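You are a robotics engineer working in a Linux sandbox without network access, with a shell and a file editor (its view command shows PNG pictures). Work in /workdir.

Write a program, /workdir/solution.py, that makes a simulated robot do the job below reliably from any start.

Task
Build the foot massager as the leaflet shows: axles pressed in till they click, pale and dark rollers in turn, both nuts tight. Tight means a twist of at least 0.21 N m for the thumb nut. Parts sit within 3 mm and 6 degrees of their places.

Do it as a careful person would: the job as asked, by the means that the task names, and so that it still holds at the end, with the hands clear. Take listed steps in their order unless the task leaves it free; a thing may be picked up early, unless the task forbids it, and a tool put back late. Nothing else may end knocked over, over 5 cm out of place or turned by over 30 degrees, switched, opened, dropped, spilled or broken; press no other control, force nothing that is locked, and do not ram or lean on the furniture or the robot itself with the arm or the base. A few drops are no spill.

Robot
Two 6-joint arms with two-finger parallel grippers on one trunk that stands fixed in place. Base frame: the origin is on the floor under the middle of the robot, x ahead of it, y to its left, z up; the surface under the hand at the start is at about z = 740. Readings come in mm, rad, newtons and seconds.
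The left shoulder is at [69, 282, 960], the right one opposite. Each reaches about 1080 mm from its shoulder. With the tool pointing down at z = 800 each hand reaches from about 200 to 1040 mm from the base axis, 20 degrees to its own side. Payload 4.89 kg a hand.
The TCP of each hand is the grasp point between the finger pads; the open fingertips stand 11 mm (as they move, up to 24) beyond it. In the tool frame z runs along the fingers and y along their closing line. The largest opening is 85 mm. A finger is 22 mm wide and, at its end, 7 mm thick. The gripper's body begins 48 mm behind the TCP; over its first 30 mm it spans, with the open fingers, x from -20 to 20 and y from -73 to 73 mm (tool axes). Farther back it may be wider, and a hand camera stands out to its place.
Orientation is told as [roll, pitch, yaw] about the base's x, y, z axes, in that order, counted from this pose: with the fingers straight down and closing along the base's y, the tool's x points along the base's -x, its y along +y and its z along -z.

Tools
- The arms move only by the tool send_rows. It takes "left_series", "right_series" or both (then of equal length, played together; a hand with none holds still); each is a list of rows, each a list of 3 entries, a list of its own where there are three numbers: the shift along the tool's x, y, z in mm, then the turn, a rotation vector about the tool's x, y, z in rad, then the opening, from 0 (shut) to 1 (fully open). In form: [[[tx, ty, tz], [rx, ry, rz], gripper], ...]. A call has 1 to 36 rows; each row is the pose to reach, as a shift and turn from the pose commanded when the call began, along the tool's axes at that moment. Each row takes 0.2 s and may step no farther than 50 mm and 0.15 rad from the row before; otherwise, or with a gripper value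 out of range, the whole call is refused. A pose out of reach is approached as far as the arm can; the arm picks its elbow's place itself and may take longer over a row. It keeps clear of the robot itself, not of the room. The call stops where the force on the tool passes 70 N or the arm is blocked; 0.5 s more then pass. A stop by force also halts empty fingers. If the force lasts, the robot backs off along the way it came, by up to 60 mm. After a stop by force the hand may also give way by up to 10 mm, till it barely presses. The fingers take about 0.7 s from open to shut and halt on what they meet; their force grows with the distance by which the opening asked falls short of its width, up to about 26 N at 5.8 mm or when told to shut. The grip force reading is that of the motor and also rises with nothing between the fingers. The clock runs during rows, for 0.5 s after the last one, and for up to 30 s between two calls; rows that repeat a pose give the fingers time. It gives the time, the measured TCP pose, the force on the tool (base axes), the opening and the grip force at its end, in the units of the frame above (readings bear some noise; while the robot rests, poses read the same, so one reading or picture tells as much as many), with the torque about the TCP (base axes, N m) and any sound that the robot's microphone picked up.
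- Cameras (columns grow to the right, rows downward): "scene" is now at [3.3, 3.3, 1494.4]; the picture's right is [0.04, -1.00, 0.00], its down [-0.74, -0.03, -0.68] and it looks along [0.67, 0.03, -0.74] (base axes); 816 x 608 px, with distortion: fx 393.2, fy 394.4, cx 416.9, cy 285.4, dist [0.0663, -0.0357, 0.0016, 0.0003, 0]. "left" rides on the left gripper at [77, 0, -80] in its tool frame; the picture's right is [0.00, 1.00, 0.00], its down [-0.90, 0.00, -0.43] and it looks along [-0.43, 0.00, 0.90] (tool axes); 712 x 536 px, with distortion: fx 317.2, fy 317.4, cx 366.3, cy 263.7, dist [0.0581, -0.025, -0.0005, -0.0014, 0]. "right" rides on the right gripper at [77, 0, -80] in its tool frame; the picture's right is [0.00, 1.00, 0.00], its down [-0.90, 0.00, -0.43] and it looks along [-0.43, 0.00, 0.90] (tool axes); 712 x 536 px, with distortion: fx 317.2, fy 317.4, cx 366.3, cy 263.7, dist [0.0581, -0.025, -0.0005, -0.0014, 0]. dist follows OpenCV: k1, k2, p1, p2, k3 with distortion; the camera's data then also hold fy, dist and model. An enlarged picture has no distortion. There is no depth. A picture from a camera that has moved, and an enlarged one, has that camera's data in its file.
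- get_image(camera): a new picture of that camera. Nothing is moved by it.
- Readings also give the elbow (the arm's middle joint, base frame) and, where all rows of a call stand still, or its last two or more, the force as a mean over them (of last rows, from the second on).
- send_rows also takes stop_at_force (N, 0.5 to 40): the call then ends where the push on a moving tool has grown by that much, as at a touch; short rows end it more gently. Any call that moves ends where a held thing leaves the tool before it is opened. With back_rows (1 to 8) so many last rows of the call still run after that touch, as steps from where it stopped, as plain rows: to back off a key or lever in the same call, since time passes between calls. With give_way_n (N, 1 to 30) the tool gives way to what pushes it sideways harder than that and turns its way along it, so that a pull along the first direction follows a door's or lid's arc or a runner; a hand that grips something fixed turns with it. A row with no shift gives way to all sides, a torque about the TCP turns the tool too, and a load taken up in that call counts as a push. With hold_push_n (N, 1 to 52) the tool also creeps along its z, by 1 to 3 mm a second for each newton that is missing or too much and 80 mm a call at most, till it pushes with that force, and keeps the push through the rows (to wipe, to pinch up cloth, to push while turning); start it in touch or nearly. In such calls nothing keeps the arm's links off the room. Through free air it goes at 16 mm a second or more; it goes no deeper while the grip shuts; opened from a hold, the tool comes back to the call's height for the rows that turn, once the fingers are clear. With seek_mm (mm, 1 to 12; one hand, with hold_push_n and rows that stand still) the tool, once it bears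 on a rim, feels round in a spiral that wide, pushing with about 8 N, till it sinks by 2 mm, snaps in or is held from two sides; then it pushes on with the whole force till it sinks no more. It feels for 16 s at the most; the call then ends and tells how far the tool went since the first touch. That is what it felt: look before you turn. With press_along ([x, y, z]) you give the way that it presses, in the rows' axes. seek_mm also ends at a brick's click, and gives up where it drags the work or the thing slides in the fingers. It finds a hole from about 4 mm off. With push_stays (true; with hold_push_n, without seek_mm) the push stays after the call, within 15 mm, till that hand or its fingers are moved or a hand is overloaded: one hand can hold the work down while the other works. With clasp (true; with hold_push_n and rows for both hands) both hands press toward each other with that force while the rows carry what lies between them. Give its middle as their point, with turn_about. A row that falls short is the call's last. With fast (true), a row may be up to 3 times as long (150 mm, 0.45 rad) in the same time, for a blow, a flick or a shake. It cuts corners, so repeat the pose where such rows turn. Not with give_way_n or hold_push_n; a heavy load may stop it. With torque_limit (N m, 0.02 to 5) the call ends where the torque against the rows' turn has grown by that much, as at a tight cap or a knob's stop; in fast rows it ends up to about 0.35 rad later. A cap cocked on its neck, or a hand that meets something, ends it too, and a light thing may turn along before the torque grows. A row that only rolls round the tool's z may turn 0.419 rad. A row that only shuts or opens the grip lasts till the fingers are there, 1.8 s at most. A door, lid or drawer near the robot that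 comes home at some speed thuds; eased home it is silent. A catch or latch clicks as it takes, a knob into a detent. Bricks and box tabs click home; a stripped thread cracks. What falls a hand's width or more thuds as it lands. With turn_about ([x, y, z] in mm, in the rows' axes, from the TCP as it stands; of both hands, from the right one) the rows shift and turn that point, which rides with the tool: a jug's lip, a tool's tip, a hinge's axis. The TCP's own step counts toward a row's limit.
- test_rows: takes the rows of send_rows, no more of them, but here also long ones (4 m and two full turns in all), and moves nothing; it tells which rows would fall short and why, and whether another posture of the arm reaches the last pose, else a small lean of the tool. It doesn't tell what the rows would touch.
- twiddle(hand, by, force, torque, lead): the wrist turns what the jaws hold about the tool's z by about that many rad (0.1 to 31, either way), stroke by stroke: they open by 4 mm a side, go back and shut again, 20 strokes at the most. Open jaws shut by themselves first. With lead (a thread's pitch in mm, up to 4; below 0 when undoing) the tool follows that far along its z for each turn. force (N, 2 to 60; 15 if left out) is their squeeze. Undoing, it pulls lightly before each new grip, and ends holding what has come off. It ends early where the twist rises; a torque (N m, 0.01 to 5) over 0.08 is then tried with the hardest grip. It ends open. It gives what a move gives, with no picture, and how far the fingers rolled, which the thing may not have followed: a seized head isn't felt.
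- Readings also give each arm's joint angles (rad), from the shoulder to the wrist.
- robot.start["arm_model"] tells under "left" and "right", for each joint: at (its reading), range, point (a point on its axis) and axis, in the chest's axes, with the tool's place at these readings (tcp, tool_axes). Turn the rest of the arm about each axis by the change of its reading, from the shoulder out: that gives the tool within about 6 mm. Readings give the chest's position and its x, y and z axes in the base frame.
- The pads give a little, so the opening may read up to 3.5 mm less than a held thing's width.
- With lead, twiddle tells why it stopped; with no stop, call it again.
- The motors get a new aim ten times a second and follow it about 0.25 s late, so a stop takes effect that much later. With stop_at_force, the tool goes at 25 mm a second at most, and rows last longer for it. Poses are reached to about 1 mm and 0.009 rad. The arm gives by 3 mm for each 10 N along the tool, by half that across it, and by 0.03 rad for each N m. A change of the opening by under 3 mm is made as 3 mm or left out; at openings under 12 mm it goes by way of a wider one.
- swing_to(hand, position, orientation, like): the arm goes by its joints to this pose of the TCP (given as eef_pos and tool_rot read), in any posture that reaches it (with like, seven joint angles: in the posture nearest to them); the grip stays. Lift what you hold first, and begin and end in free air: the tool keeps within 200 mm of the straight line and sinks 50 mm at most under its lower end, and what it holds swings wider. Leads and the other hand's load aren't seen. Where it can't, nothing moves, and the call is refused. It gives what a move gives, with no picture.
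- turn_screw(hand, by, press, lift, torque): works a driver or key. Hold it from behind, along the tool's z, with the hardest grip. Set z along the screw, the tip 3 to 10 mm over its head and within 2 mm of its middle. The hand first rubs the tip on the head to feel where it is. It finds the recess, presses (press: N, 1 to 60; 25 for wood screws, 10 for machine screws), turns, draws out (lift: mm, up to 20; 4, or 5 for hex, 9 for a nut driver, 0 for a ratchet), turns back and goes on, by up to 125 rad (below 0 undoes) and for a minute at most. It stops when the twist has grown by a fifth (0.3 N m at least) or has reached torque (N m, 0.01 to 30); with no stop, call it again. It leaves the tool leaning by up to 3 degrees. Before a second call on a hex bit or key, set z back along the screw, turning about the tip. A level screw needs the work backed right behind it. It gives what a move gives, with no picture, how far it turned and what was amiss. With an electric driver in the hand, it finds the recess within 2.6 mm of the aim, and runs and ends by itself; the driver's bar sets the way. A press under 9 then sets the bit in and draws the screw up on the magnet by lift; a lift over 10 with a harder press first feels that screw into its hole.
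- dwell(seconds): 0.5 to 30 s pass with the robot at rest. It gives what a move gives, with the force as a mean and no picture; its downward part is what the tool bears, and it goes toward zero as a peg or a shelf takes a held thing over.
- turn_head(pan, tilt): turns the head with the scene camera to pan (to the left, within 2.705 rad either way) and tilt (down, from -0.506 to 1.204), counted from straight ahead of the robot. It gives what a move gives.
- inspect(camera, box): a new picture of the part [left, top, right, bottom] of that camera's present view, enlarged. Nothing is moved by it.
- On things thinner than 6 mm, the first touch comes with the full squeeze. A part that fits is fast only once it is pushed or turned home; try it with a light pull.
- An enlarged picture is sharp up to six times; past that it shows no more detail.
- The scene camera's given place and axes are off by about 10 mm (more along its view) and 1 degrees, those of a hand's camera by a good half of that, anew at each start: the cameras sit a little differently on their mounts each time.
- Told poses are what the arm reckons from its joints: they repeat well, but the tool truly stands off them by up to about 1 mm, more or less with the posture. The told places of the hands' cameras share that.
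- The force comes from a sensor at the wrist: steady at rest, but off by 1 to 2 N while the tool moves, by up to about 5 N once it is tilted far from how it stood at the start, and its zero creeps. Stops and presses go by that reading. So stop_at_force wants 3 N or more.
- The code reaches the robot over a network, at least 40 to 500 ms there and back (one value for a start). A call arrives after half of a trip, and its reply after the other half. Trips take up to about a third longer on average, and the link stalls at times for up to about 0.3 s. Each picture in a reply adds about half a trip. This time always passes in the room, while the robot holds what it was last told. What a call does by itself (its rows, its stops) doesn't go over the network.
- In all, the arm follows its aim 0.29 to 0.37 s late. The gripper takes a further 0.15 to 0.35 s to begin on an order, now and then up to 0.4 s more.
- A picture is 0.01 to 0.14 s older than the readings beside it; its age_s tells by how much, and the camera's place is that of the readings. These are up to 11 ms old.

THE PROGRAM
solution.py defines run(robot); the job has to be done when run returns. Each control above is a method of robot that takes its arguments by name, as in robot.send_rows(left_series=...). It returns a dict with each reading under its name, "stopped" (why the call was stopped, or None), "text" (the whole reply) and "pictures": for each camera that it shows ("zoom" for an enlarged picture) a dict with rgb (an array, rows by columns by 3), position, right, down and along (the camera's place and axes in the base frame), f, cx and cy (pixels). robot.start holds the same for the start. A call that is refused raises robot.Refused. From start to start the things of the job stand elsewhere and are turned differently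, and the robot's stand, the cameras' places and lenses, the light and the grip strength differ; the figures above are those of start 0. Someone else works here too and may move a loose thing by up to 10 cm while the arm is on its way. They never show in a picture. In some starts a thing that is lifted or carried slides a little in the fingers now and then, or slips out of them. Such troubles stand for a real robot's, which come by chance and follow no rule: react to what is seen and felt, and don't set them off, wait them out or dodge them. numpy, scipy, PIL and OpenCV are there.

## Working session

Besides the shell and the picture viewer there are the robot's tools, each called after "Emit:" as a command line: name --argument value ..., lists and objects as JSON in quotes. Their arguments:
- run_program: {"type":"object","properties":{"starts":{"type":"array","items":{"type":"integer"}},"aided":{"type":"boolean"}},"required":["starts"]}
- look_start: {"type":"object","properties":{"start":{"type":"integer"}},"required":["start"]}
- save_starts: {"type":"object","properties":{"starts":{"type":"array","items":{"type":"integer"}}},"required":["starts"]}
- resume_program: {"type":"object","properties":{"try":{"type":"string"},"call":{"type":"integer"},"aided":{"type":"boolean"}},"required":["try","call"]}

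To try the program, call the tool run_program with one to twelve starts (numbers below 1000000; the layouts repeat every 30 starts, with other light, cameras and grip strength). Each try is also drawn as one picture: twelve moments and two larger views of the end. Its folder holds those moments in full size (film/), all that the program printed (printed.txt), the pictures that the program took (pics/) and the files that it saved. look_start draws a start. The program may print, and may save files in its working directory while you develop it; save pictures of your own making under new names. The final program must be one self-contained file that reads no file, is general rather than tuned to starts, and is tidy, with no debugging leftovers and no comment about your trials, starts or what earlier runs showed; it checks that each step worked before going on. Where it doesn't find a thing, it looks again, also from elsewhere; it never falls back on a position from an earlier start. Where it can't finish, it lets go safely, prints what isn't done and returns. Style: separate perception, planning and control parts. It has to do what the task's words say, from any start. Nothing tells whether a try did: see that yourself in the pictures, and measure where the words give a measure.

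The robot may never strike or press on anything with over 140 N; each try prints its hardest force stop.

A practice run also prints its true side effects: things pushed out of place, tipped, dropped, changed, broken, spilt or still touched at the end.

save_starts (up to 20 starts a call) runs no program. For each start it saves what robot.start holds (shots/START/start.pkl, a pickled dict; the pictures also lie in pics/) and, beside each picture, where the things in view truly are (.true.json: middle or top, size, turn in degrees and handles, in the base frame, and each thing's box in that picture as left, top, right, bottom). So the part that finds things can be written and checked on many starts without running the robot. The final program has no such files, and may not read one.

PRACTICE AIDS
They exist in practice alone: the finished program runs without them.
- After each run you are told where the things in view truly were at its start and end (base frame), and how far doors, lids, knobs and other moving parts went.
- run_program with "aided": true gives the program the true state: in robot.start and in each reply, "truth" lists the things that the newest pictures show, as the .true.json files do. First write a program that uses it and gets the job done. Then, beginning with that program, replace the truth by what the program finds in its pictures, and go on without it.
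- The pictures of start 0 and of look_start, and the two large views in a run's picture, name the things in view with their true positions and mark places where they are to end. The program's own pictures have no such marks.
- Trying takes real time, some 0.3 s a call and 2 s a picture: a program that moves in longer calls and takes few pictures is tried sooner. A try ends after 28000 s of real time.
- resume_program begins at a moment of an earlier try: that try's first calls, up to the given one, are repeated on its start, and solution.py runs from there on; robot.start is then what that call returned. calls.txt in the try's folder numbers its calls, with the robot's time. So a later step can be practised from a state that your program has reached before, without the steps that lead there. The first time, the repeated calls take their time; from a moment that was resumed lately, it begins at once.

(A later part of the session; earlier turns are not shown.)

View /workdir/runs/002_start0/z_leaf.png

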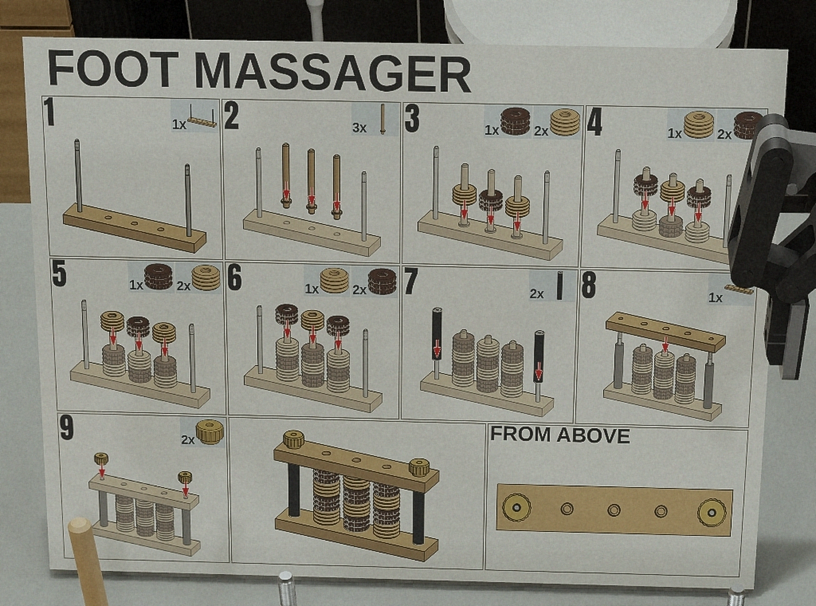

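View /workdir/runs/002_start0/z_leaf1.png

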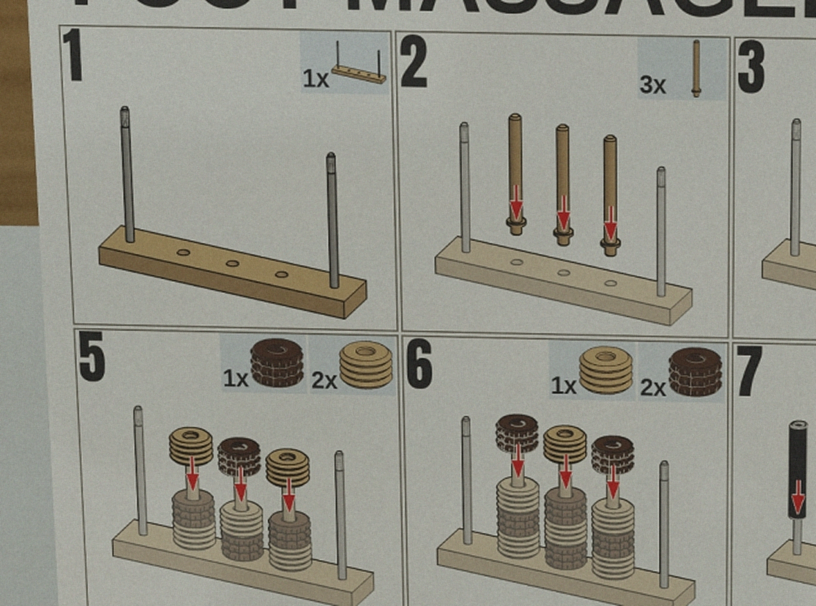

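View /workdir/runs/002_start0/z_leaf2.png

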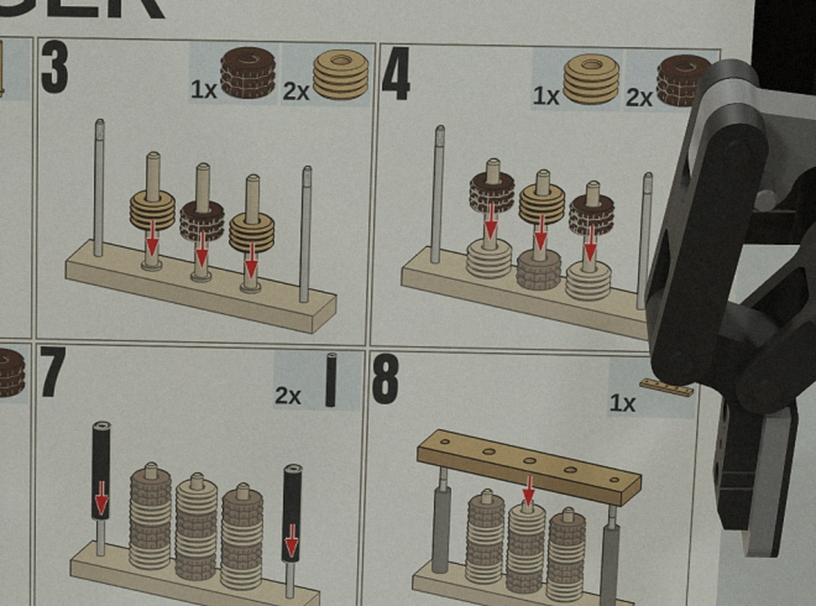

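View /workdir/runs/002_start0/z_leaf3.png

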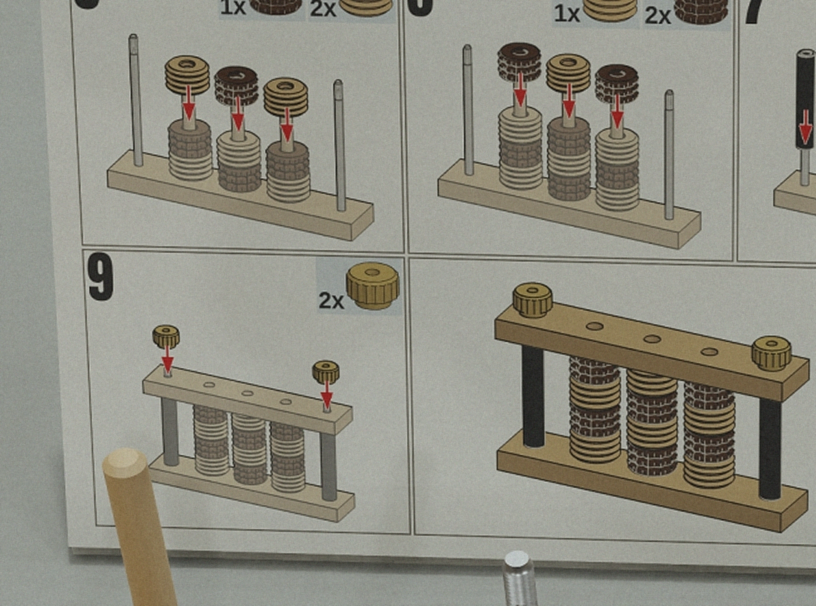

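View /workdir/runs/002_start0/z_leaf4.png

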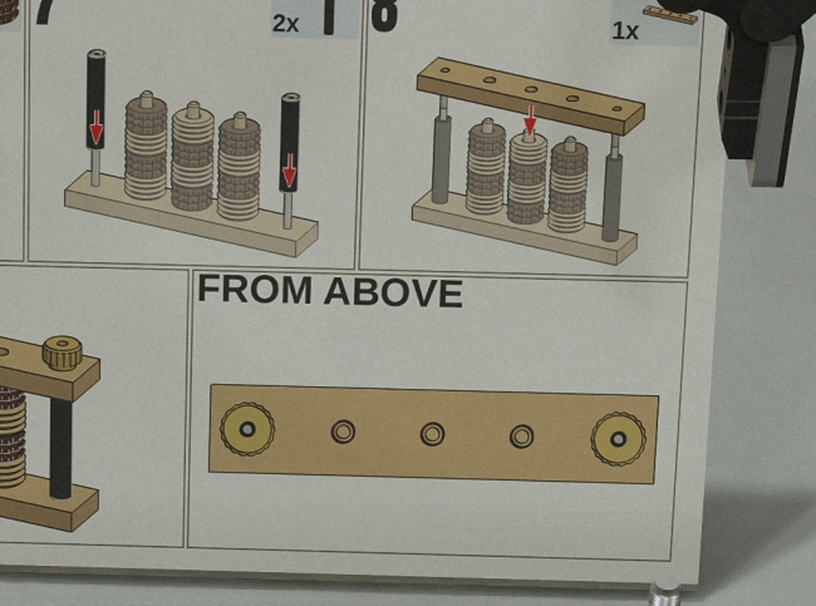

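View /workdir/runs/002_start0/z_rails.png

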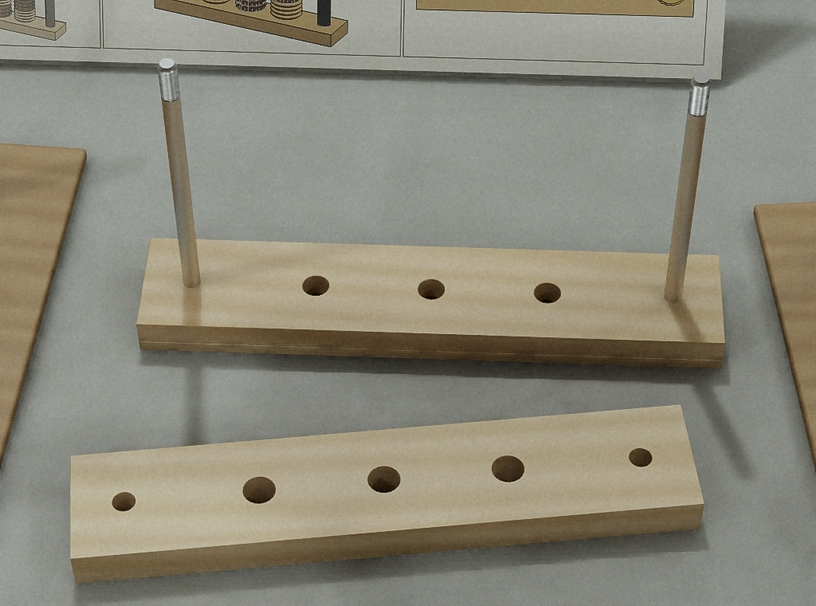

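View /workdir/runs/002_start0/z_rb.png

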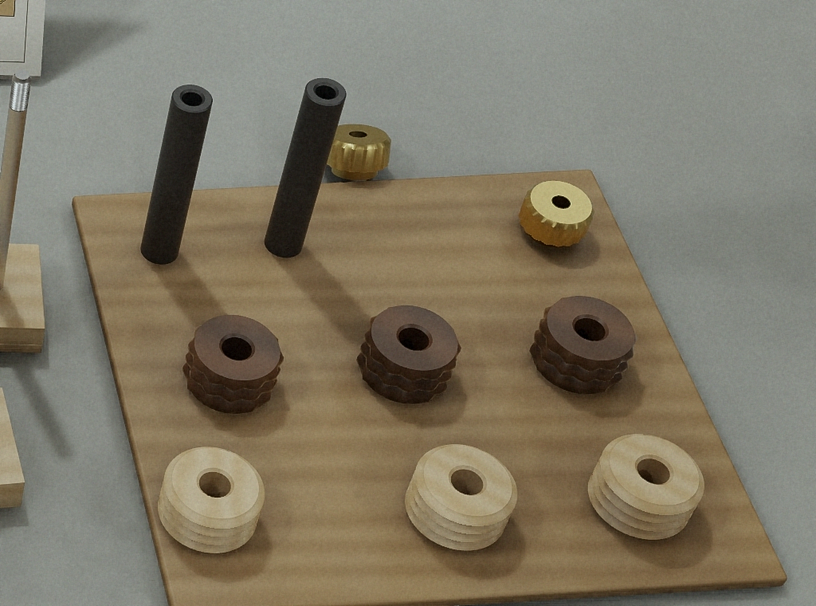

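View /workdir/runs/002_start0/z_lb.png

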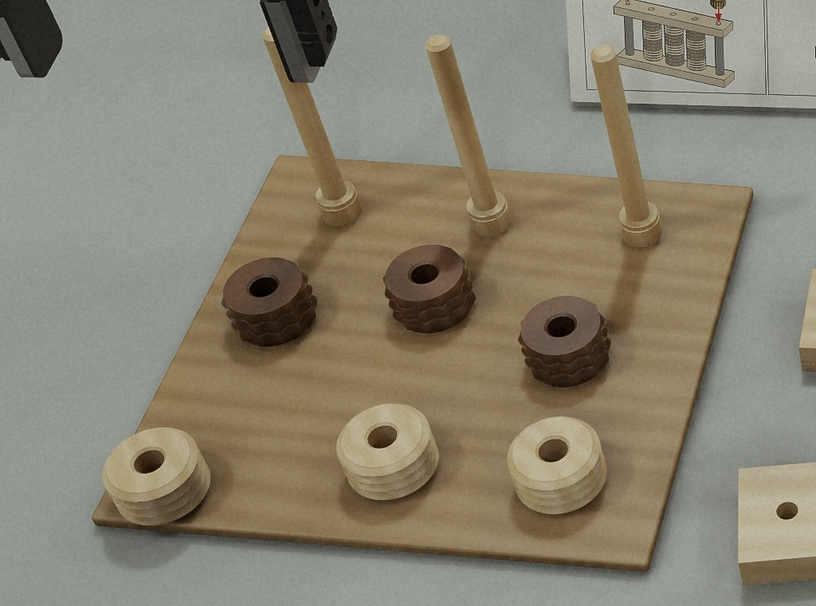

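View /workdir/runs/002_start0/z_nuts.png

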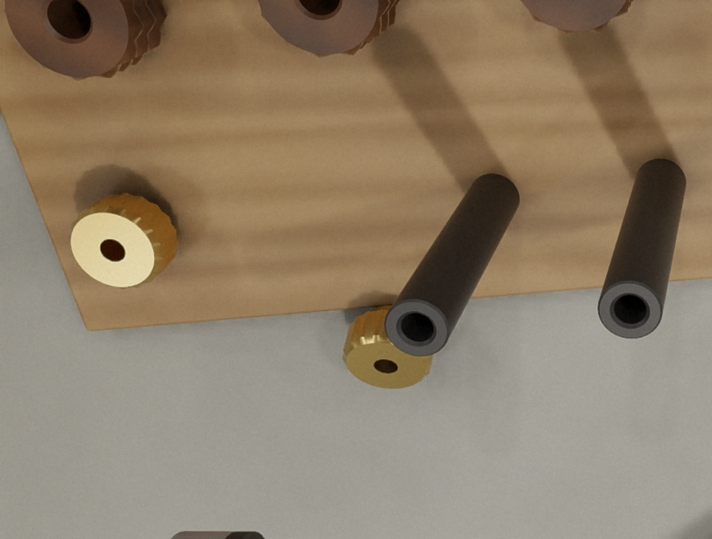

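```bash
cd /workdir; cat > montage.py <<'E'
import cv2, numpy as np, sys
def montage(files, out, cols, scale=1.0, crop=None):
    ims=[]
    for f in files:
        im=cv2.imread(f) if isinstance(f,str) else f
        if crop: im=im[crop[1]:crop[3],crop[0]:crop[2]]
        ims.append(cv2.resize(im,None,fx=scale,fy=scale,interpolation=cv2.INTER_AREA if scale<1 else cv2.INTER_CUBIC))
    h=max(i.shape[0] for i in ims); w=max(i.shape[1] for i in ims)
    rows=(len(ims)+cols-1)//cols
    M=np.zeros((rows*h,cols*w,3),np.uint8)
    for k,i in enumerate(ims):
        M[(k//cols)*h:(k//cols)*h+i.shape[0],(k%cols)*w:(k%cols)*w+i.shape[1]]=i
    cv2.imwrite(out,M)
E
mkdir -p v; python3 -c "
from montage import *
montage([f'shots/{i}/pics/000_scene.png' for i in range(0,6)],'v/m1.png',2,1.5,(130,110,700,430))
montage([f'shots/{i}/pics/000_scene.png' for i in range(6,12)],'v/m2.png',2,1.5,(130,110,700,430))
import json,pickle
for i in range(12):
    s=pickle.load(open(f'shots/{i}/start.pkl','rb'))
    t=json.load(open(f'shots/{i}/pics/000_scene.true.json'))['things']
    print(i,s['left_eef_pos'],s['left_tool_rot'],s['right_eef_pos'],s['right_tool_rot'],s['head pan, tilt'],s['chest position'], s['scene']['position'] if 'scene' in s else s['pictures']['scene']['position'])
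    for x in t:
        if 'roller' not in x['name']: print('    ',x['name'],x['centre'],x['size'],x['yaw'],x['tilt'],x['foot_top_z'])
    print('     ',[(x['name'][0],*map(int,x['centre']),x['tilt']) for x in t if 'roller' in x['name']])
"
```

```text
0 [515.1, 314.1, 1054.7] [0.0, -0.002, -0.002] [623.9, -144.3, 1056.0] [0.0, 0.0, 0.0] [0.037, 0.829] [0.1, 0.1, 960.0] [   3.3    3.3 1494.4]
     rod rail [659.0, 13.0, 816.0] [260.0, 52.0, 152.0] -91.0 0 [740.0, 892.0]
     spacer sleeve [690.0, -176.0, 799.0] [18.0, 17.0, 102.0] -84.0 0 [748.0, 850.0]
     spacer sleeve [696.0, -236.0, 799.0] [18.0, 17.0, 102.0] -84.0 0 [748.0, 850.0]
     drilled rail [554.0, 30.0, 749.0] [260.0, 52.0, 18.0] -82.0 0 [740.0, 758.0]
      [('p', 548, 428, 760, 0), ('d', 612, -199, 760, 0), ('p', 538, -180, 760, 0), ('d', 655, 407, 760, 0), ('p', 565, 325, 760, 0), ('d', 620, -278, 760, 0), ('p', 542, -286, 760, 0), ('d', 666, 330, 760, 0), ('p', 560, 245, 760, 0), ('d', 628, -358, 760, 0), ('p', 550, -366, 760, 0), ('d', 634, 256, 760, 0)]
1 [520.7, 477.4, 1010.8] [0.0, 0.0, 0.0] [560.7, 5.1, 984.8] [0.0, -0.002, 0.0] [0.126, 0.869] [-0.1, 0.1, 959.9] [2.0000e-01 1.0900e+01 1.4908e+03]
     rod rail [672.0, 132.0, 816.0] [260.0, 52.0, 152.0] -92.0 0 [740.0, 892.0]
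     spacer sleeve [703.0, -76.0, 799.0] [18.0, 17.0, 102.0] -92.0 0 [748.0, 850.0]
     spacer sleeve [701.0, -136.0, 799.0] [18.0, 17.0, 102.0] -92.0 0 [748.0, 850.0]
     drilled rail [527.0, 127.0, 749.0] [260.0, 52.0, 18.0] -72.0 0 [740.0, 758.0]
      [('p', 551, 492, 760, 0), ('d', 623, -88, 760, 0), ('p', 562, -60, 760, 0), ('d', 666, 526, 760, 0), ('p', 562, 429, 760, 0), ('d', 620, -168, 760, 0), ('p', 542, -165, 760, 0), ('d', 640, 422, 760, 0), ('p', 555, 349, 760, 0), ('d', 617, -248, 760, 0), ('p', 533, -267, 760, 0), ('d', 633, 343, 760, 0)]
2 [668.5, 420.5, 1034.4] [0.0, 0.0, -0.002] [628.8, -238.6, 1005.0] [0.0, 0.0, 0.0] [-0.094, 0.675] [0.1, -0.1, 960.1] [  11.2   -9.2 1508.8]
     rod rail [772.0, -60.0, 816.0] [260.0, 52.0, 152.0] -60.0 0 [740.0, 892.0]
     spacer sleeve [760.0, -270.0, 799.0] [18.0, 17.0, 102.0] -90.0 0 [748.0, 850.0]
     spacer sleeve [760.0, -330.0, 799.0] [18.0, 17.0, 102.0] -90.0 0 [748.0, 850.0]
     drilled rail [604.0, -68.0, 749.0] [260.0, 52.0, 18.0] -103.0 0 [740.0, 758.0]
      [('p', 629, 331, 760, 0), ('d', 680, -285, 760, 0), ('p', 579, -278, 760, 0), ('d', 694, 315, 760, 0), ('p', 617, 234, 760, 0), ('d', 680, -365, 760, 0), ('p', 572, -351, 760, 0), ('d', 695, 235, 760, 0), ('p', 618, 154, 760, 0), ('d', 706, -429, 760, 0), ('p', 587, -443, 760, 0), ('d', 704, 172, 760, 0)]
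3 [585.3, 357.6, 1046.1] [0.0, 0.0, 0.0] [547.3, -119.3, 1064.7] [0.002, 0.0, -0.002] [0.106, 0.803] [0.1, 0.1, 960.1] [   4.5    9.6 1496.8]
     rod rail [671.0, 29.0, 816.0] [260.0, 52.0, 152.0] 69.0 0 [740.0, 892.0]
     spacer sleeve [710.0, -170.0, 799.0] [18.0, 17.0, 102.0] -90.0 0 [748.0, 850.0]
     spacer sleeve [710.0, -230.0, 799.0] [18.0, 17.0, 102.0] -90.0 0 [748.0, 850.0]
     drilled rail [526.0, 19.0, 749.0] [260.0, 52.0, 18.0] -94.0 0 [740.0, 758.0]
      [('p', 563, 420, 760, 0), ('d', 630, -185, 760, 0), ('p', 524, -156, 760, 0), ('d', 630, 404, 760, 0), ('p', 559, 318, 760, 0), ('d', 641, -289, 760, 0), ('p', 522, -230, 760, 0), ('d', 661, 338, 760, 0), ('p', 565, 238, 760, 0), ('d', 630, -345, 760, 0), ('p', 544, -337, 760, 0), ('d', 643, 244, 760, 0)]
4 [558.7, 290.0, 996.2] [0.0, 0.0, 0.0] [546.9, -124.5, 1079.7] [0.002, 0.0, -0.002] [-0.101, 0.824] [0.1, 0.1, 960.0] [   3.2   -9.  1494.8]
     rod rail [693.0, -68.0, 816.0] [260.0, 52.0, 152.0] 120.0 0 [740.0, 892.0]
     spacer sleeve [710.0, -270.0, 799.0] [18.0, 17.0, 102.0] -90.0 0 [748.0, 850.0]
     spacer sleeve [710.0, -330.0, 799.0] [18.0, 17.0, 102.0] -90.0 0 [748.0, 850.0]
     drilled rail [538.0, -43.0, 749.0] [260.0, 52.0, 18.0] -97.0 0 [740.0, 758.0]
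      [('p', 539, 320, 760, 0), ('d', 630, -285, 760, 0), ('p', 523, -267, 760, 0), ('d', 617, 326, 760, 0), ('p', 546, 240, 760, 0), ('d', 630, -365, 760, 0), ('p', 552, -365, 760, 0), ('d', 645, 260, 760, 0), ('p', 531, 147, 760, 0), ('d', 755, -384, 759, 21), ('p', 551, -465, 760, 0), ('d', 661, 175, 760, 0)]
5 [571.8, 354.5, 1058.7] [0.0, 0.002, 0.0] [551.4, -99.5, 1002.8] [0.0, 0.0, -0.002] [0.073, 0.812] [0.2, -0.1, 960.1] [   4.2    6.7 1496. ]
     rod rail [700.0, 20.0, 816.0] [260.0, 52.0, 152.0] -70.0 0 [740.0, 892.0]
     spacer sleeve [710.0, -170.0, 799.0] [18.0, 17.0, 102.0] -90.0 0 [748.0, 850.0]
     spacer sleeve [710.0, -230.0, 799.0] [18.0, 17.0, 102.0] -90.0 0 [748.0, 850.0]
     drilled rail [566.0, 38.0, 749.0] [260.0, 52.0, 18.0] -93.0 0 [740.0, 758.0]
      [('p', 558, 396, 760, 0), ('d', 630, -185, 760, 0), ('p', 552, -185, 760, 0), ('d', 626, 431, 760, 0), ('p', 553, 320, 760, 0), ('d', 630, -265, 760, 0), ('p', 546, -283, 760, 0), ('d', 646, 326, 760, 0), ('p', 554, 259, 760, 0), ('d', 652, -326, 760, 0), ('p', 552, -345, 760, 0), ('d', 636, 246, 760, 0)]
6 [561.3, 340.7, 1018.6] [0.0, 0.0, 0.0] [632.5, -103.7, 1000.1] [-0.001, 0.0, 0.0] [-0.068, 0.794] [0.0, 0.1, 960.2] [   5.3   -6.1 1497.6]
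     rod rail [753.0, 19.0, 816.0] [260.0, 52.0, 152.0] 135.0 0 [740.0, 892.0]
     spacer sleeve [760.0, -220.0, 799.0] [18.0, 17.0, 102.0] -90.0 0 [748.0, 850.0]
     spacer sleeve [760.0, -280.0, 799.0] [18.0, 17.0, 102.0] -90.0 0 [748.0, 850.0]
     drilled rail [579.0, -30.0, 749.0] [260.0, 52.0, 18.0] -96.0 0 [740.0, 758.0]
      [('p', 588, 360, 760, 0), ('d', 680, -235, 760, 0), ('p', 602, -235, 760, 0), ('d', 646, 372, 760, 0), ('p', 597, 280, 760, 0), ('d', 739, -330, 760, 0), ('p', 602, -315, 760, 0), ('d', 678, 277, 760, 0), ('p', 577, 177, 760, 0), ('d', 680, -395, 760, 0), ('p', 602, -395, 760, 0), ('d', 683, 209, 760, 0)]
7 [539.4, 389.0, 1052.7] [0.0, 0.0, 0.0] [538.1, -156.2, 1093.0] [0.001, 0.0, -0.002] [-0.065, 0.866] [-0.1, -0.1, 959.9] [ 1.0000e+00 -5.6000e+00  1.4912e+03]
     rod rail [672.0, -36.0, 816.0] [260.0, 52.0, 152.0] -87.0 0 [740.0, 892.0]
     spacer sleeve [710.0, -220.0, 799.0] [18.0, 17.0, 102.0] -90.0 0 [748.0, 850.0]
     spacer sleeve [710.0, -280.0, 799.0] [18.0, 17.0, 102.0] -90.0 0 [748.0, 850.0]
     drilled rail [545.0, -42.0, 749.0] [260.0, 52.0, 18.0] 65.0 0 [740.0, 758.0]
      [('p', 545, 347, 760, 0), ('d', 630, -235, 760, 0), ('p', 569, -220, 760, 0), ('d', 623, 368, 760, 0), ('p', 549, 268, 760, 0), ('d', 777, -305, 752, 0), ('p', 552, -315, 760, 0), ('d', 628, 280, 760, 0), ('p', 553, 188, 760, 0), ('d', 655, -363, 760, 0), ('p', 526, -385, 760, 0), ('d', 648, 220, 760, 0)]
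8 [590.0, 463.4, 1025.5] [0.0, 0.0, -0.002] [557.1, -57.2, 1072.1] [0.002, 0.0, -0.002] [0.016, 0.82] [0.0, 0.1, 960.1] [   3.9    1.5 1495.1]
     rod rail [704.0, 18.0, 816.0] [260.0, 52.0, 152.0] -110.0 0 [740.0, 892.0]
     spacer sleeve [686.0, -173.0, 799.0] [18.0, 17.0, 102.0] -86.0 0 [748.0, 850.0]
     spacer sleeve [690.0, -233.0, 799.0] [18.0, 17.0, 102.0] -86.0 0 [748.0, 850.0]
     drilled rail [548.0, 23.0, 749.0] [260.0, 52.0, 18.0] -89.0 0 [740.0, 758.0]
      [('p', 564, 433, 760, 0), ('d', 607, -193, 760, 0), ('p', 528, -172, 760, 0), ('d', 660, 405, 760, 0), ('p', 562, 331, 760, 0), ('d', 612, -273, 760, 0), ('p', 534, -278, 760, 0), ('d', 640, 329, 760, 0), ('p', 561, 251, 760, 0), ('d', 592, -335, 760, 0), ('p', 521, -346, 760, 0), ('d', 624, 268, 760, 0)]
9 [490.7, 434.0, 1077.2] [0.0, 0.0, -0.002] [545.8, -127.7, 1048.9] [0.002, -0.002, 0.0] [0.188, 0.881] [-0.1, -0.1, 959.9] [-1.4000e+00  1.6000e+01  1.4897e+03]
     rod rail [648.0, 28.0, 816.0] [260.0, 52.0, 152.0] -91.0 0 [740.0, 892.0]
     spacer sleeve [710.0, -170.0, 799.0] [18.0, 17.0, 102.0] -90.0 0 [748.0, 850.0]
     spacer sleeve [710.0, -230.0, 799.0] [18.0, 17.0, 102.0] -90.0 0 [748.0, 850.0]
     drilled rail [570.0, 13.0, 749.0] [260.0, 52.0, 18.0] -88.0 0 [740.0, 758.0]
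      [('p', 536, 390, 760, 0), ('d', 630, -185, 760, 0), ('p', 550, -159, 760, 0), ('d', 613, 403, 760, 0), ('p', 549, 312, 760, 0), ('d', 765, -334, 757, 14), ('p', 552, -265, 760, 0), ('d', 626, 324, 760, 0), ('p', 551, 249, 760, 0), ('d', 627, -319, 760, 0), ('p', 540, -328, 760, 0), ('d', 631, 237, 760, 0)]
10 [501.1, 386.9, 1041.6] [0.0, 0.0, 0.0] [620.6, -199.2, 1014.3] [0.0, 0.0, 0.0] [0.019, 0.819] [0.2, -0.1, 960.0] [   4.1    1.7 1495.3]
     rod rail [688.0, -11.0, 816.0] [260.0, 52.0, 152.0] 96.0 0 [740.0, 892.0]
     spacer sleeve [760.0, -220.0, 799.0] [18.0, 17.0, 102.0] -90.0 0 [748.0, 850.0]
     spacer sleeve [760.0, -280.0, 799.0] [18.0, 17.0, 102.0] -90.0 0 [748.0, 850.0]
     drilled rail [600.0, -28.0, 749.0] [260.0, 52.0, 18.0] -87.0 0 [740.0, 758.0]
      [('p', 589, 371, 760, 0), ('d', 680, -235, 760, 0), ('p', 602, -235, 760, 0), ('d', 651, 379, 760, 0), ('p', 590, 291, 760, 0), ('d', 680, -315, 760, 0), ('p', 753, -418, 760, 0), ('d', 668, 292, 760, 0), ('p', 591, 211, 760, 0), ('d', 825, -358, 752, 0), ('p', 595, -424, 760, 0), ('d', 669, 212, 760, 0)]
11 [495.9, 477.8, 1076.5] [-0.002, 0.002, -0.004] [550.0, -107.5, 993.5] [0.0, 0.002, 0.0] [0.089, 0.813] [0.2, -0.1, 960.0] [   4.     8.1 1495.8]
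     rod rail [681.0, 84.0, 816.0] [260.0, 52.0, 152.0] -95.0 0 [740.0, 892.0]
     spacer sleeve [763.0, -120.0, 799.0] [18.0, 17.0, 102.0] -88.0 0 [748.0, 850.0]
     spacer sleeve [765.0, -180.0, 799.0] [18.0, 17.0, 102.0] -88.0 0 [748.0, 850.0]
     drilled rail [582.0, 66.0, 749.0] [260.0, 52.0, 18.0] -92.0 0 [740.0, 758.0]
      [('p', 575, 477, 760, 0), ('d', 683, -138, 760, 0), ('p', 575, -145, 760, 0), ('d', 660, 477, 760, 0), ('p', 598, 375, 760, 0), ('d', 673, -204, 760, 0), ('p', 608, -220, 760, 0), ('d', 713, 387, 760, 0), ('p', 592, 295, 760, 0), ('d', 710, -308, 760, 0), ('p', 580, -294, 760, 0), ('d', 670, 289, 760, 0)]
```

View /workdir/v/m1.png

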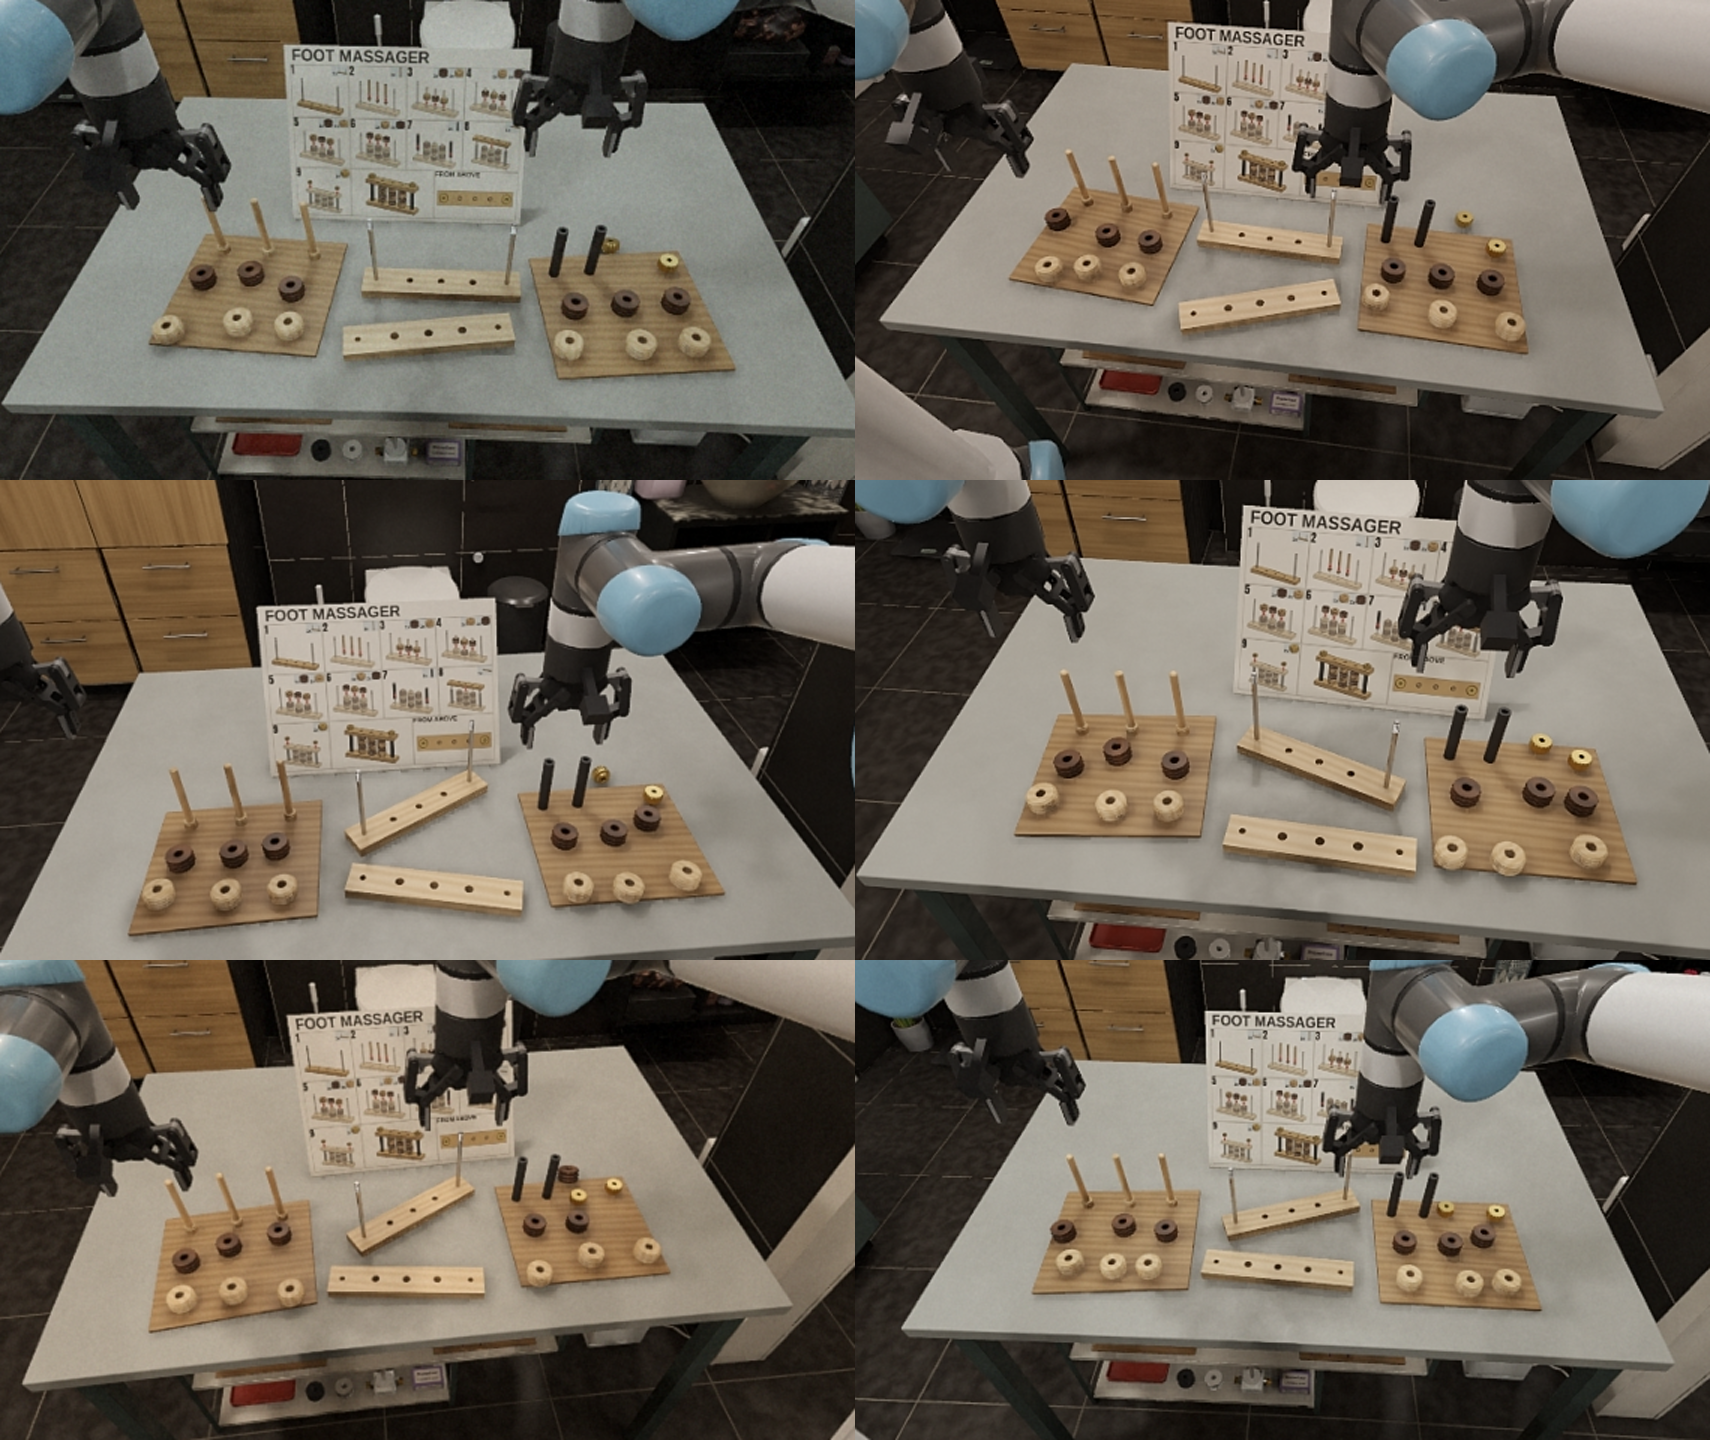

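View /workdir/v/m2.png

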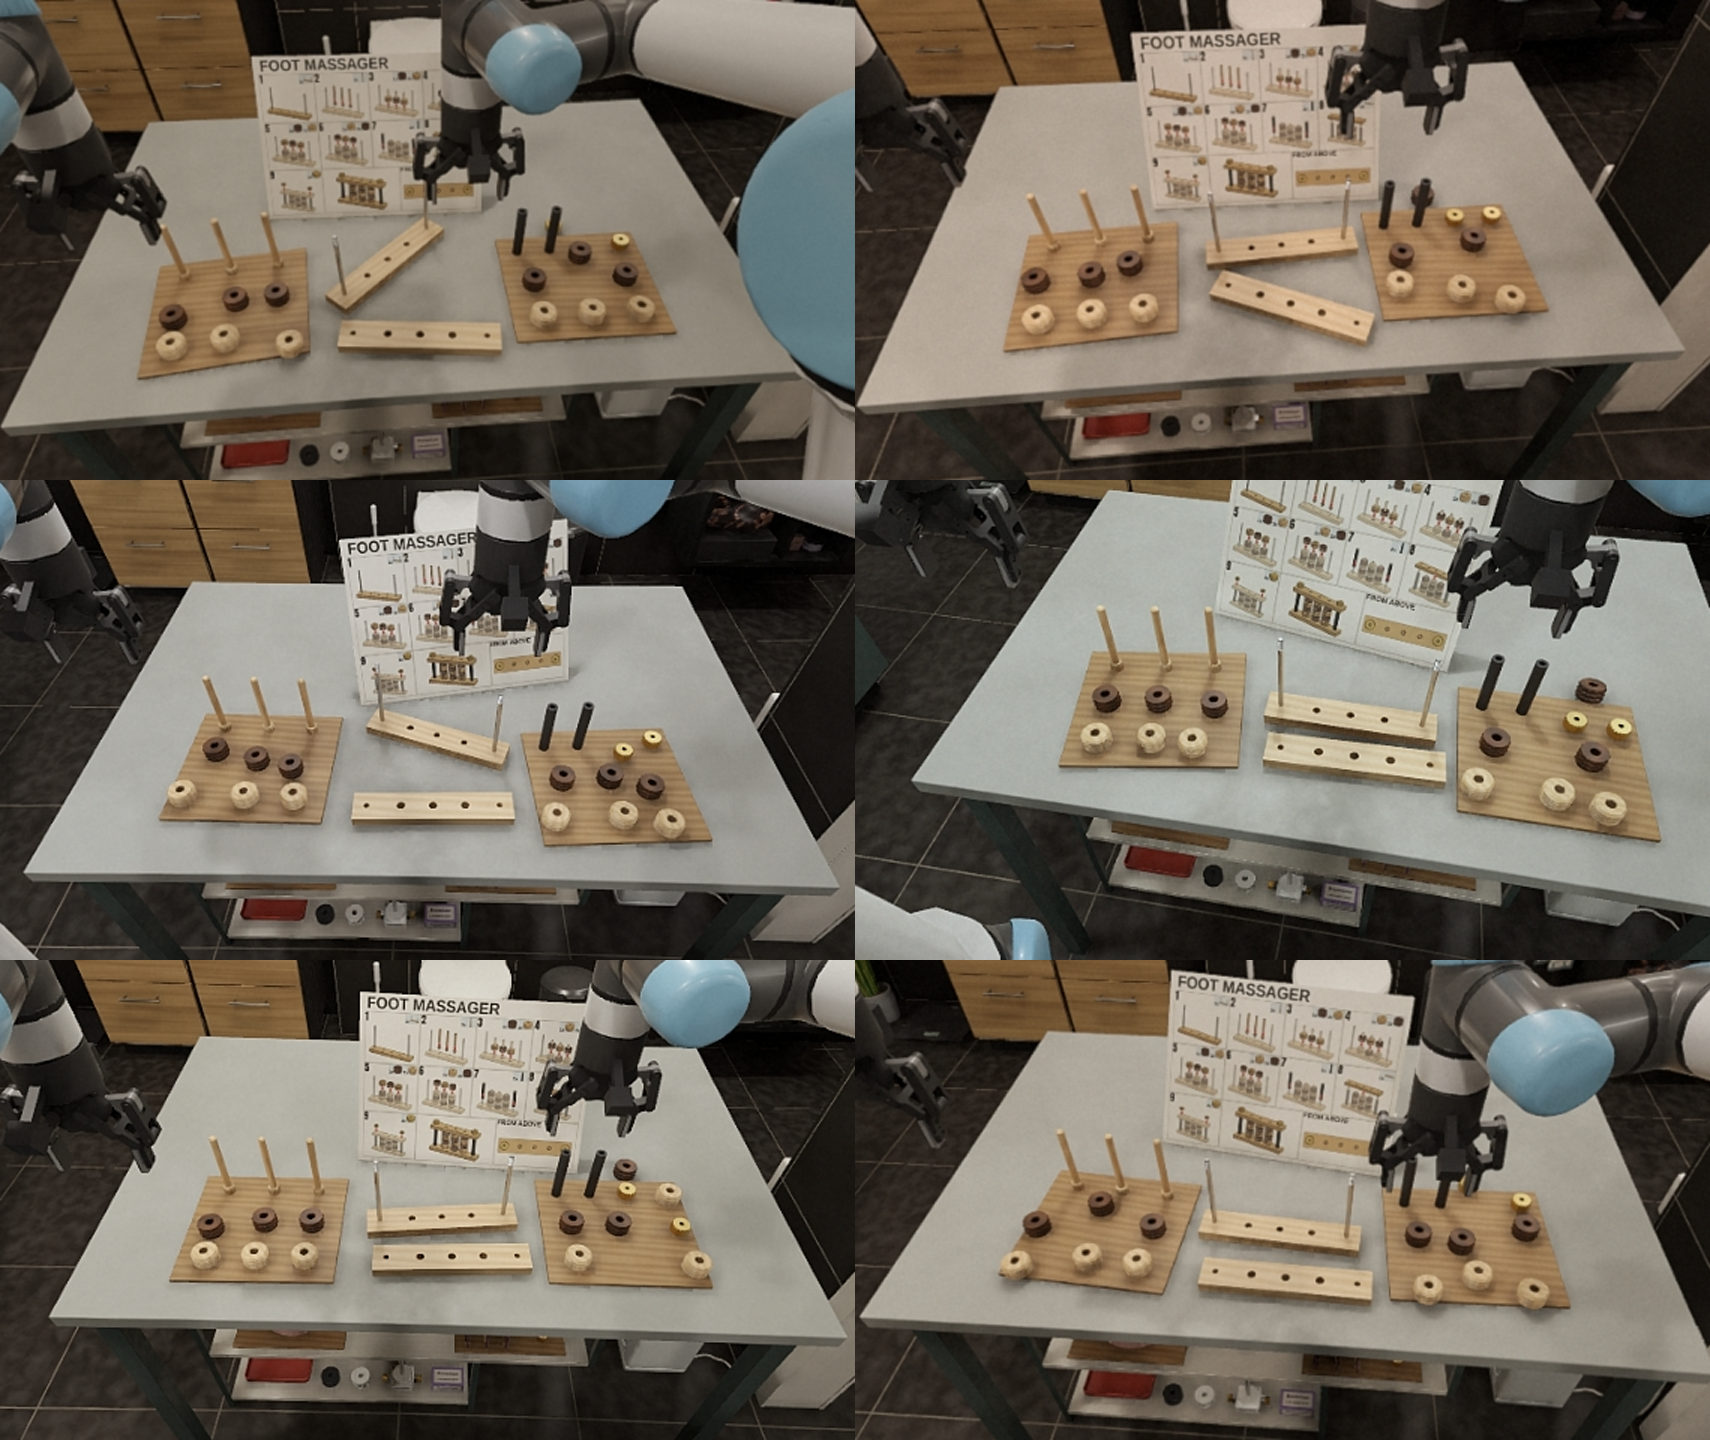

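```bash
cd /workdir; cat > solution.py <<'E'
import numpy as np, cv2, os, time, pickle, sys
from scipy.spatial.transform import Rotation as Rot
R0=np.diag([-1.,1,-1])
def RR(roll=0,pitch=0,yaw=0): return Rot.from_euler('xyz',[roll,pitch,yaw]).as_matrix()@R0
class A:
    def __init__(s,robot): s.r=robot; s.last=robot.start; s.g={'left':1.,'right':1.}
    def pose(s,h): return np.array(s.last[h+'_eef_pos']), RR(*s.last[h+'_tool_rot'])
    def move(s,h,p,R,g=None,**kw):
        p0,R0_=s.pose(h)
        if g is not None: s.g[h]=g
        d=R0_.T@(np.array(p)-p0); w=Rot.from_matrix(R0_.T@R).as_rotvec()
        n=int(max(1,np.ceil(np.linalg.norm(d)/35),np.ceil(np.linalg.norm(w)/0.14)))
        rows=[[(d*k/n).tolist(),(w*k/n).tolist(),s.g[h]] for k in list(range(1,n+1))+[n]]
        t=time.time()
        s.last=s.r.send_rows(**{h+'_series':rows},**kw)
        p1,R1=s.pose(h)
        print('move',h,n,'err',np.round(p1-p,2),np.round(Rot.from_matrix(R1@R.T).as_rotvec(),4),s.last['stopped'],list(s.last.get('pictures',{})),'wall',round(time.time()-t,2),'t',s.last['time'])
        return s.last
def run(robot):
    print(os.getcwd(), os.path.exists('/workdir/montage.py'), os.cpu_count(), sys.version)
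    a=A(robot); data=[]
    def shot(h,name,box=None):
        t=time.time()
        r=robot.get_image(camera=h) if box is None else robot.inspect(camera=h,box=box)
        p=list(r['pictures'].values())[0]
        print(name,'wall',round(time.time()-t,2),list(r.keys()) if not data else '')
        data.append(dict(name=name,hand=h,pic=p,pos=a.last[h+'_eef_pos'] if h!='scene' else None,rot=a.last[h+'_tool_rot'] if h!='scene' else None))
    r=a.move('left',[600,520,1050],RR())
    print(r['text']); print({k:v for k,v in r.items() if k not in('pictures','text')})
    k=0
    for (p,R) in [([640,0,1000],RR()),([640,0,930],RR()),([560,0,930],RR()),([600,20,950],RR(0,0,1.2)),([600,20,950],RR(0,0,-1.2)),([600,20,950],RR(0,0.35,0)),([600,20,950],RR(0.35,0,0)),([600,20,950],RR(-0.35,0,0))]:
        a.move('right',p,R); shot('right',f'cal{k}'); k+=1
    a.move('right',[740,-300,930],RR()); shot('right','nuts')
    a.move('right',[740,-330,880],RR()); shot('right','nuts2')
    a.move('right',[740,-330,950],RR())
    a.move('right',[760,-200,900],RR()); shot('right','sleeves')
    a.move('right',[640,-280,950],RR())
    a.move('right',[640,-280,860],RR()); shot('right','rollers')
    a.move('right',[600,-450,1000],RR())
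    a.move('left',[780,330,950],RR()); shot('left','axles')
    a.move('left',[700,330,930],RR()); shot('left','axles2')
    a.move('left',[640,330,930],RR(0,-0.5,0)); shot('left','axles3')
    a.move('left',[640,330,1000],RR(0,0,0),g=0.)
    shot('left','closed')
    a.move('left',[640,230,1000],RR(0,0,1.57),g=0.47)
    shot('left','half')
    shot('scene','hand')
    shot('scene','handz',[150,100,400,290])
    pickle.dump(data,open('data.pkl','wb'))
E
```

```text
(no output)
```

Emit:
run_program --starts '[0]'

```text
start 0: the program ran to its end; ended at 48 s after 40 calls; force stops 0; side effects: none; picture: runs/003_start0/film.png
truly, at the start (base frame, mm): rod rail middle [659.0, 13.0, 816.0], turned -91.0 degrees; pale roller middle [548.0, 428.0, 760.0], turned -105.0 degrees; dark roller middle [612.0, -199.0, 760.0], turned -84.0 degrees; pale roller middle [538.0, -180.0, 760.0], turned -146.0 degrees; dark roller middle [655.0, 407.0, 760.0], turned 12.0 degrees; pale roller middle [565.0, 325.0, 760.0], turned -94.0 degrees; dark roller middle [620.0, -278.0, 760.0], turned -84.0 degrees; pale roller middle [542.0, -286.0, 760.0], turned -84.0 degrees; dark roller middle [666.0, 330.0, 760.0], turned -99.0 degrees; pale roller middle [560.0, 245.0, 760.0], turned -94.0 degrees; dark roller middle [628.0, -358.0, 760.0], turned -84.0 degrees; pale roller middle [550.0, -366.0, 760.0], turned -84.0 degrees; dark roller middle [634.0, 256.0, 760.0], turned 5.0 degrees; spacer sleeve middle [690.0, -176.0, 799.0], turned -84.0 degrees; spacer sleeve middle [696.0, -236.0, 799.0], turned -84.0 degrees; drilled rail middle [554.0, 30.0, 749.0], turned -82.0 degrees
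truly, at the end (base frame, mm): rod rail middle [659.0, 13.0, 816.0], turned -91.0 degrees; pale roller middle [548.0, 428.0, 760.0], turned -105.0 degrees; dark roller middle [612.0, -199.0, 760.0], turned -84.0 degrees; pale roller middle [538.0, -180.0, 760.0], turned -146.0 degrees; dark roller middle [655.0, 407.0, 760.0], turned 12.0 degrees; pale roller middle [565.0, 325.0, 760.0], turned -94.0 degrees; dark roller middle [620.0, -278.0, 760.0], turned -84.0 degrees; pale roller middle [542.0, -286.0, 760.0], turned -84.0 degrees; dark roller middle [666.0, 330.0, 760.0], turned -99.0 degrees; pale roller middle [560.0, 245.0, 760.0], turned -94.0 degrees; dark roller middle [628.0, -358.0, 760.0], turned -84.0 degrees; pale roller middle [550.0, -366.0, 760.0], turned -84.0 degrees; dark roller middle [634.0, 256.0, 760.0], turned 5.0 degrees; spacer sleeve middle [690.0, -176.0, 799.0], turned -84.0 degrees; spacer sleeve middle [696.0, -236.0, 799.0], turned -84.0 degrees; drilled rail middle [554.0, 30.0, 749.0], turned -82.0 degrees
433], 'left_elbow': [108.9, 435.0, 1382.0], 'right_eef_pos': [624.0, -144.2, 1056.0], 'right_tool_rot': [0.0, 0.0, 0.0], 'right_wrist_force': [0.3, -0.1, 0.0], 'right_moment': [0.02, 0.04, -0.02], 'right_width': 85.1, 'right_gripper_force': 0.0, 'right_joint angles': [0.239, 0.304, 0.0, 1.44, 1.744, 1.571, 0.239], 'right_elbow': [182.1, -383.0, 1365.1], "left joints allow a turn about the tool's z of": [2.618, -3.491], 'chest position': [0.1, 0.2, 960.0], 'chest axes': [[1.0, 0.0, 0.0], [0.0, 1.0, 0.0], [0.0, 0.0, 1.0]], 'head pan, tilt': [0.037, 0.829]}
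move right 5 err [ 0.5  0.2 -0.4] [0. 0. 0.] None [] wall 2.67 t 4.3
cal0 wall 1.84 ['stopped', 'text', 'taken', 'pictures']
move right 2 err [-0.5  0.1  0.1] [0. 0. 0.] None [] wall 1.97 t 5.8
cal1 wall 2.59 
move right 3 err [ 0.3 -0.4  0.4] [0. 0. 0.] None [] wall 2.08 t 7.4
cal2 wall 1.73 
move right 9 err [-0.6  0.3 -0.3] [-0.0023  0.0052 -0.001 ] None [] wall 3.63 t 10.3
cal3 wall 1.76 
move right 18 err [0.5 0.1 0.1] [-0.0001 -0.0054  0.    ] None [] wall 7.35 t 14.9
cal4 wall 3.12 
move right 9 err [ 0.4 -0.7  0. ] [0.0028 0.001  0.001 ] None [] wall 4.28 t 17.8
cal5 wall 1.83 
move right 4 err [0.  0.2 0. ] [ 0.003  0.003 -0.   ] None [] wall 2.22 t 19.7
cal6 wall 1.9 
move right 6 err [-0.7  0.5  0.5] [-0.004 -0.002 -0.   ] None [] wall 2.98 t 21.9
cal7 wall 2.94 
move right 11 err [ 0.  -0.4 -0.5] [-0.     0.002  0.002] None [] wall 5.13 t 25.2
nuts wall 1.68 
move right 2 err [ 0.3 -0.3  0.3] [ 0.002 -0.005  0.   ] None [] wall 1.75 t 26.7
nuts2 wall 1.5 
move right 2 err [-0.1  1.1 -0.7] [ 0.002  0.002 -0.   ] None [] wall 2.15 t 28.1
move right 4 err [ 0.4 -0.2 -0.2] [-0.004 -0.002 -0.   ] None [] wall 3.46 t 29.8
sleeves wall 1.69 
move right 5 err [ 0.2 -0.1  0.5] [0. 0. 0.] None [] wall 2.84 t 31.9
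move right 3 err [-0.6 -0.3 -0.6] [0.    0.002 0.   ] None [] wall 2.17 t 33.3
rollers wall 2.39 
move right 7 err [-0.1  0.3  0.3] [0.    0.002 0.   ] None [] wall 3.15 t 35.8
move left 9 err [ 0.   0.2 -1. ] [ 0.     0.    -0.002] None [] wall 4.04 t 38.5
axles wall 2.56 
move left 3 err [ 0.5 -0.3  0.3] [-0.     0.005  0.009] None [] wall 2.62 t 40.1
axles2 wall 1.62 
move left 4 err [-0.4  0.9  0.7] [ 0.0035 -0.004  -0.0001] None [] wall 2.58 t 42.0
axles3 wall 1.63 
move left 4 err [ 0.4 -0.1 -0.6] [-0.005  0.002  0.   ] None [] wall 2.75 t 43.9
closed wall 2.63 
move left 12 err [-0.6  0.4 -0.4] [ 0.003  0.003 -0.004] None [] wall 4.48 t 47.3
half wall 1.86 
hand wall 2.2 
handz wall 2.0
```

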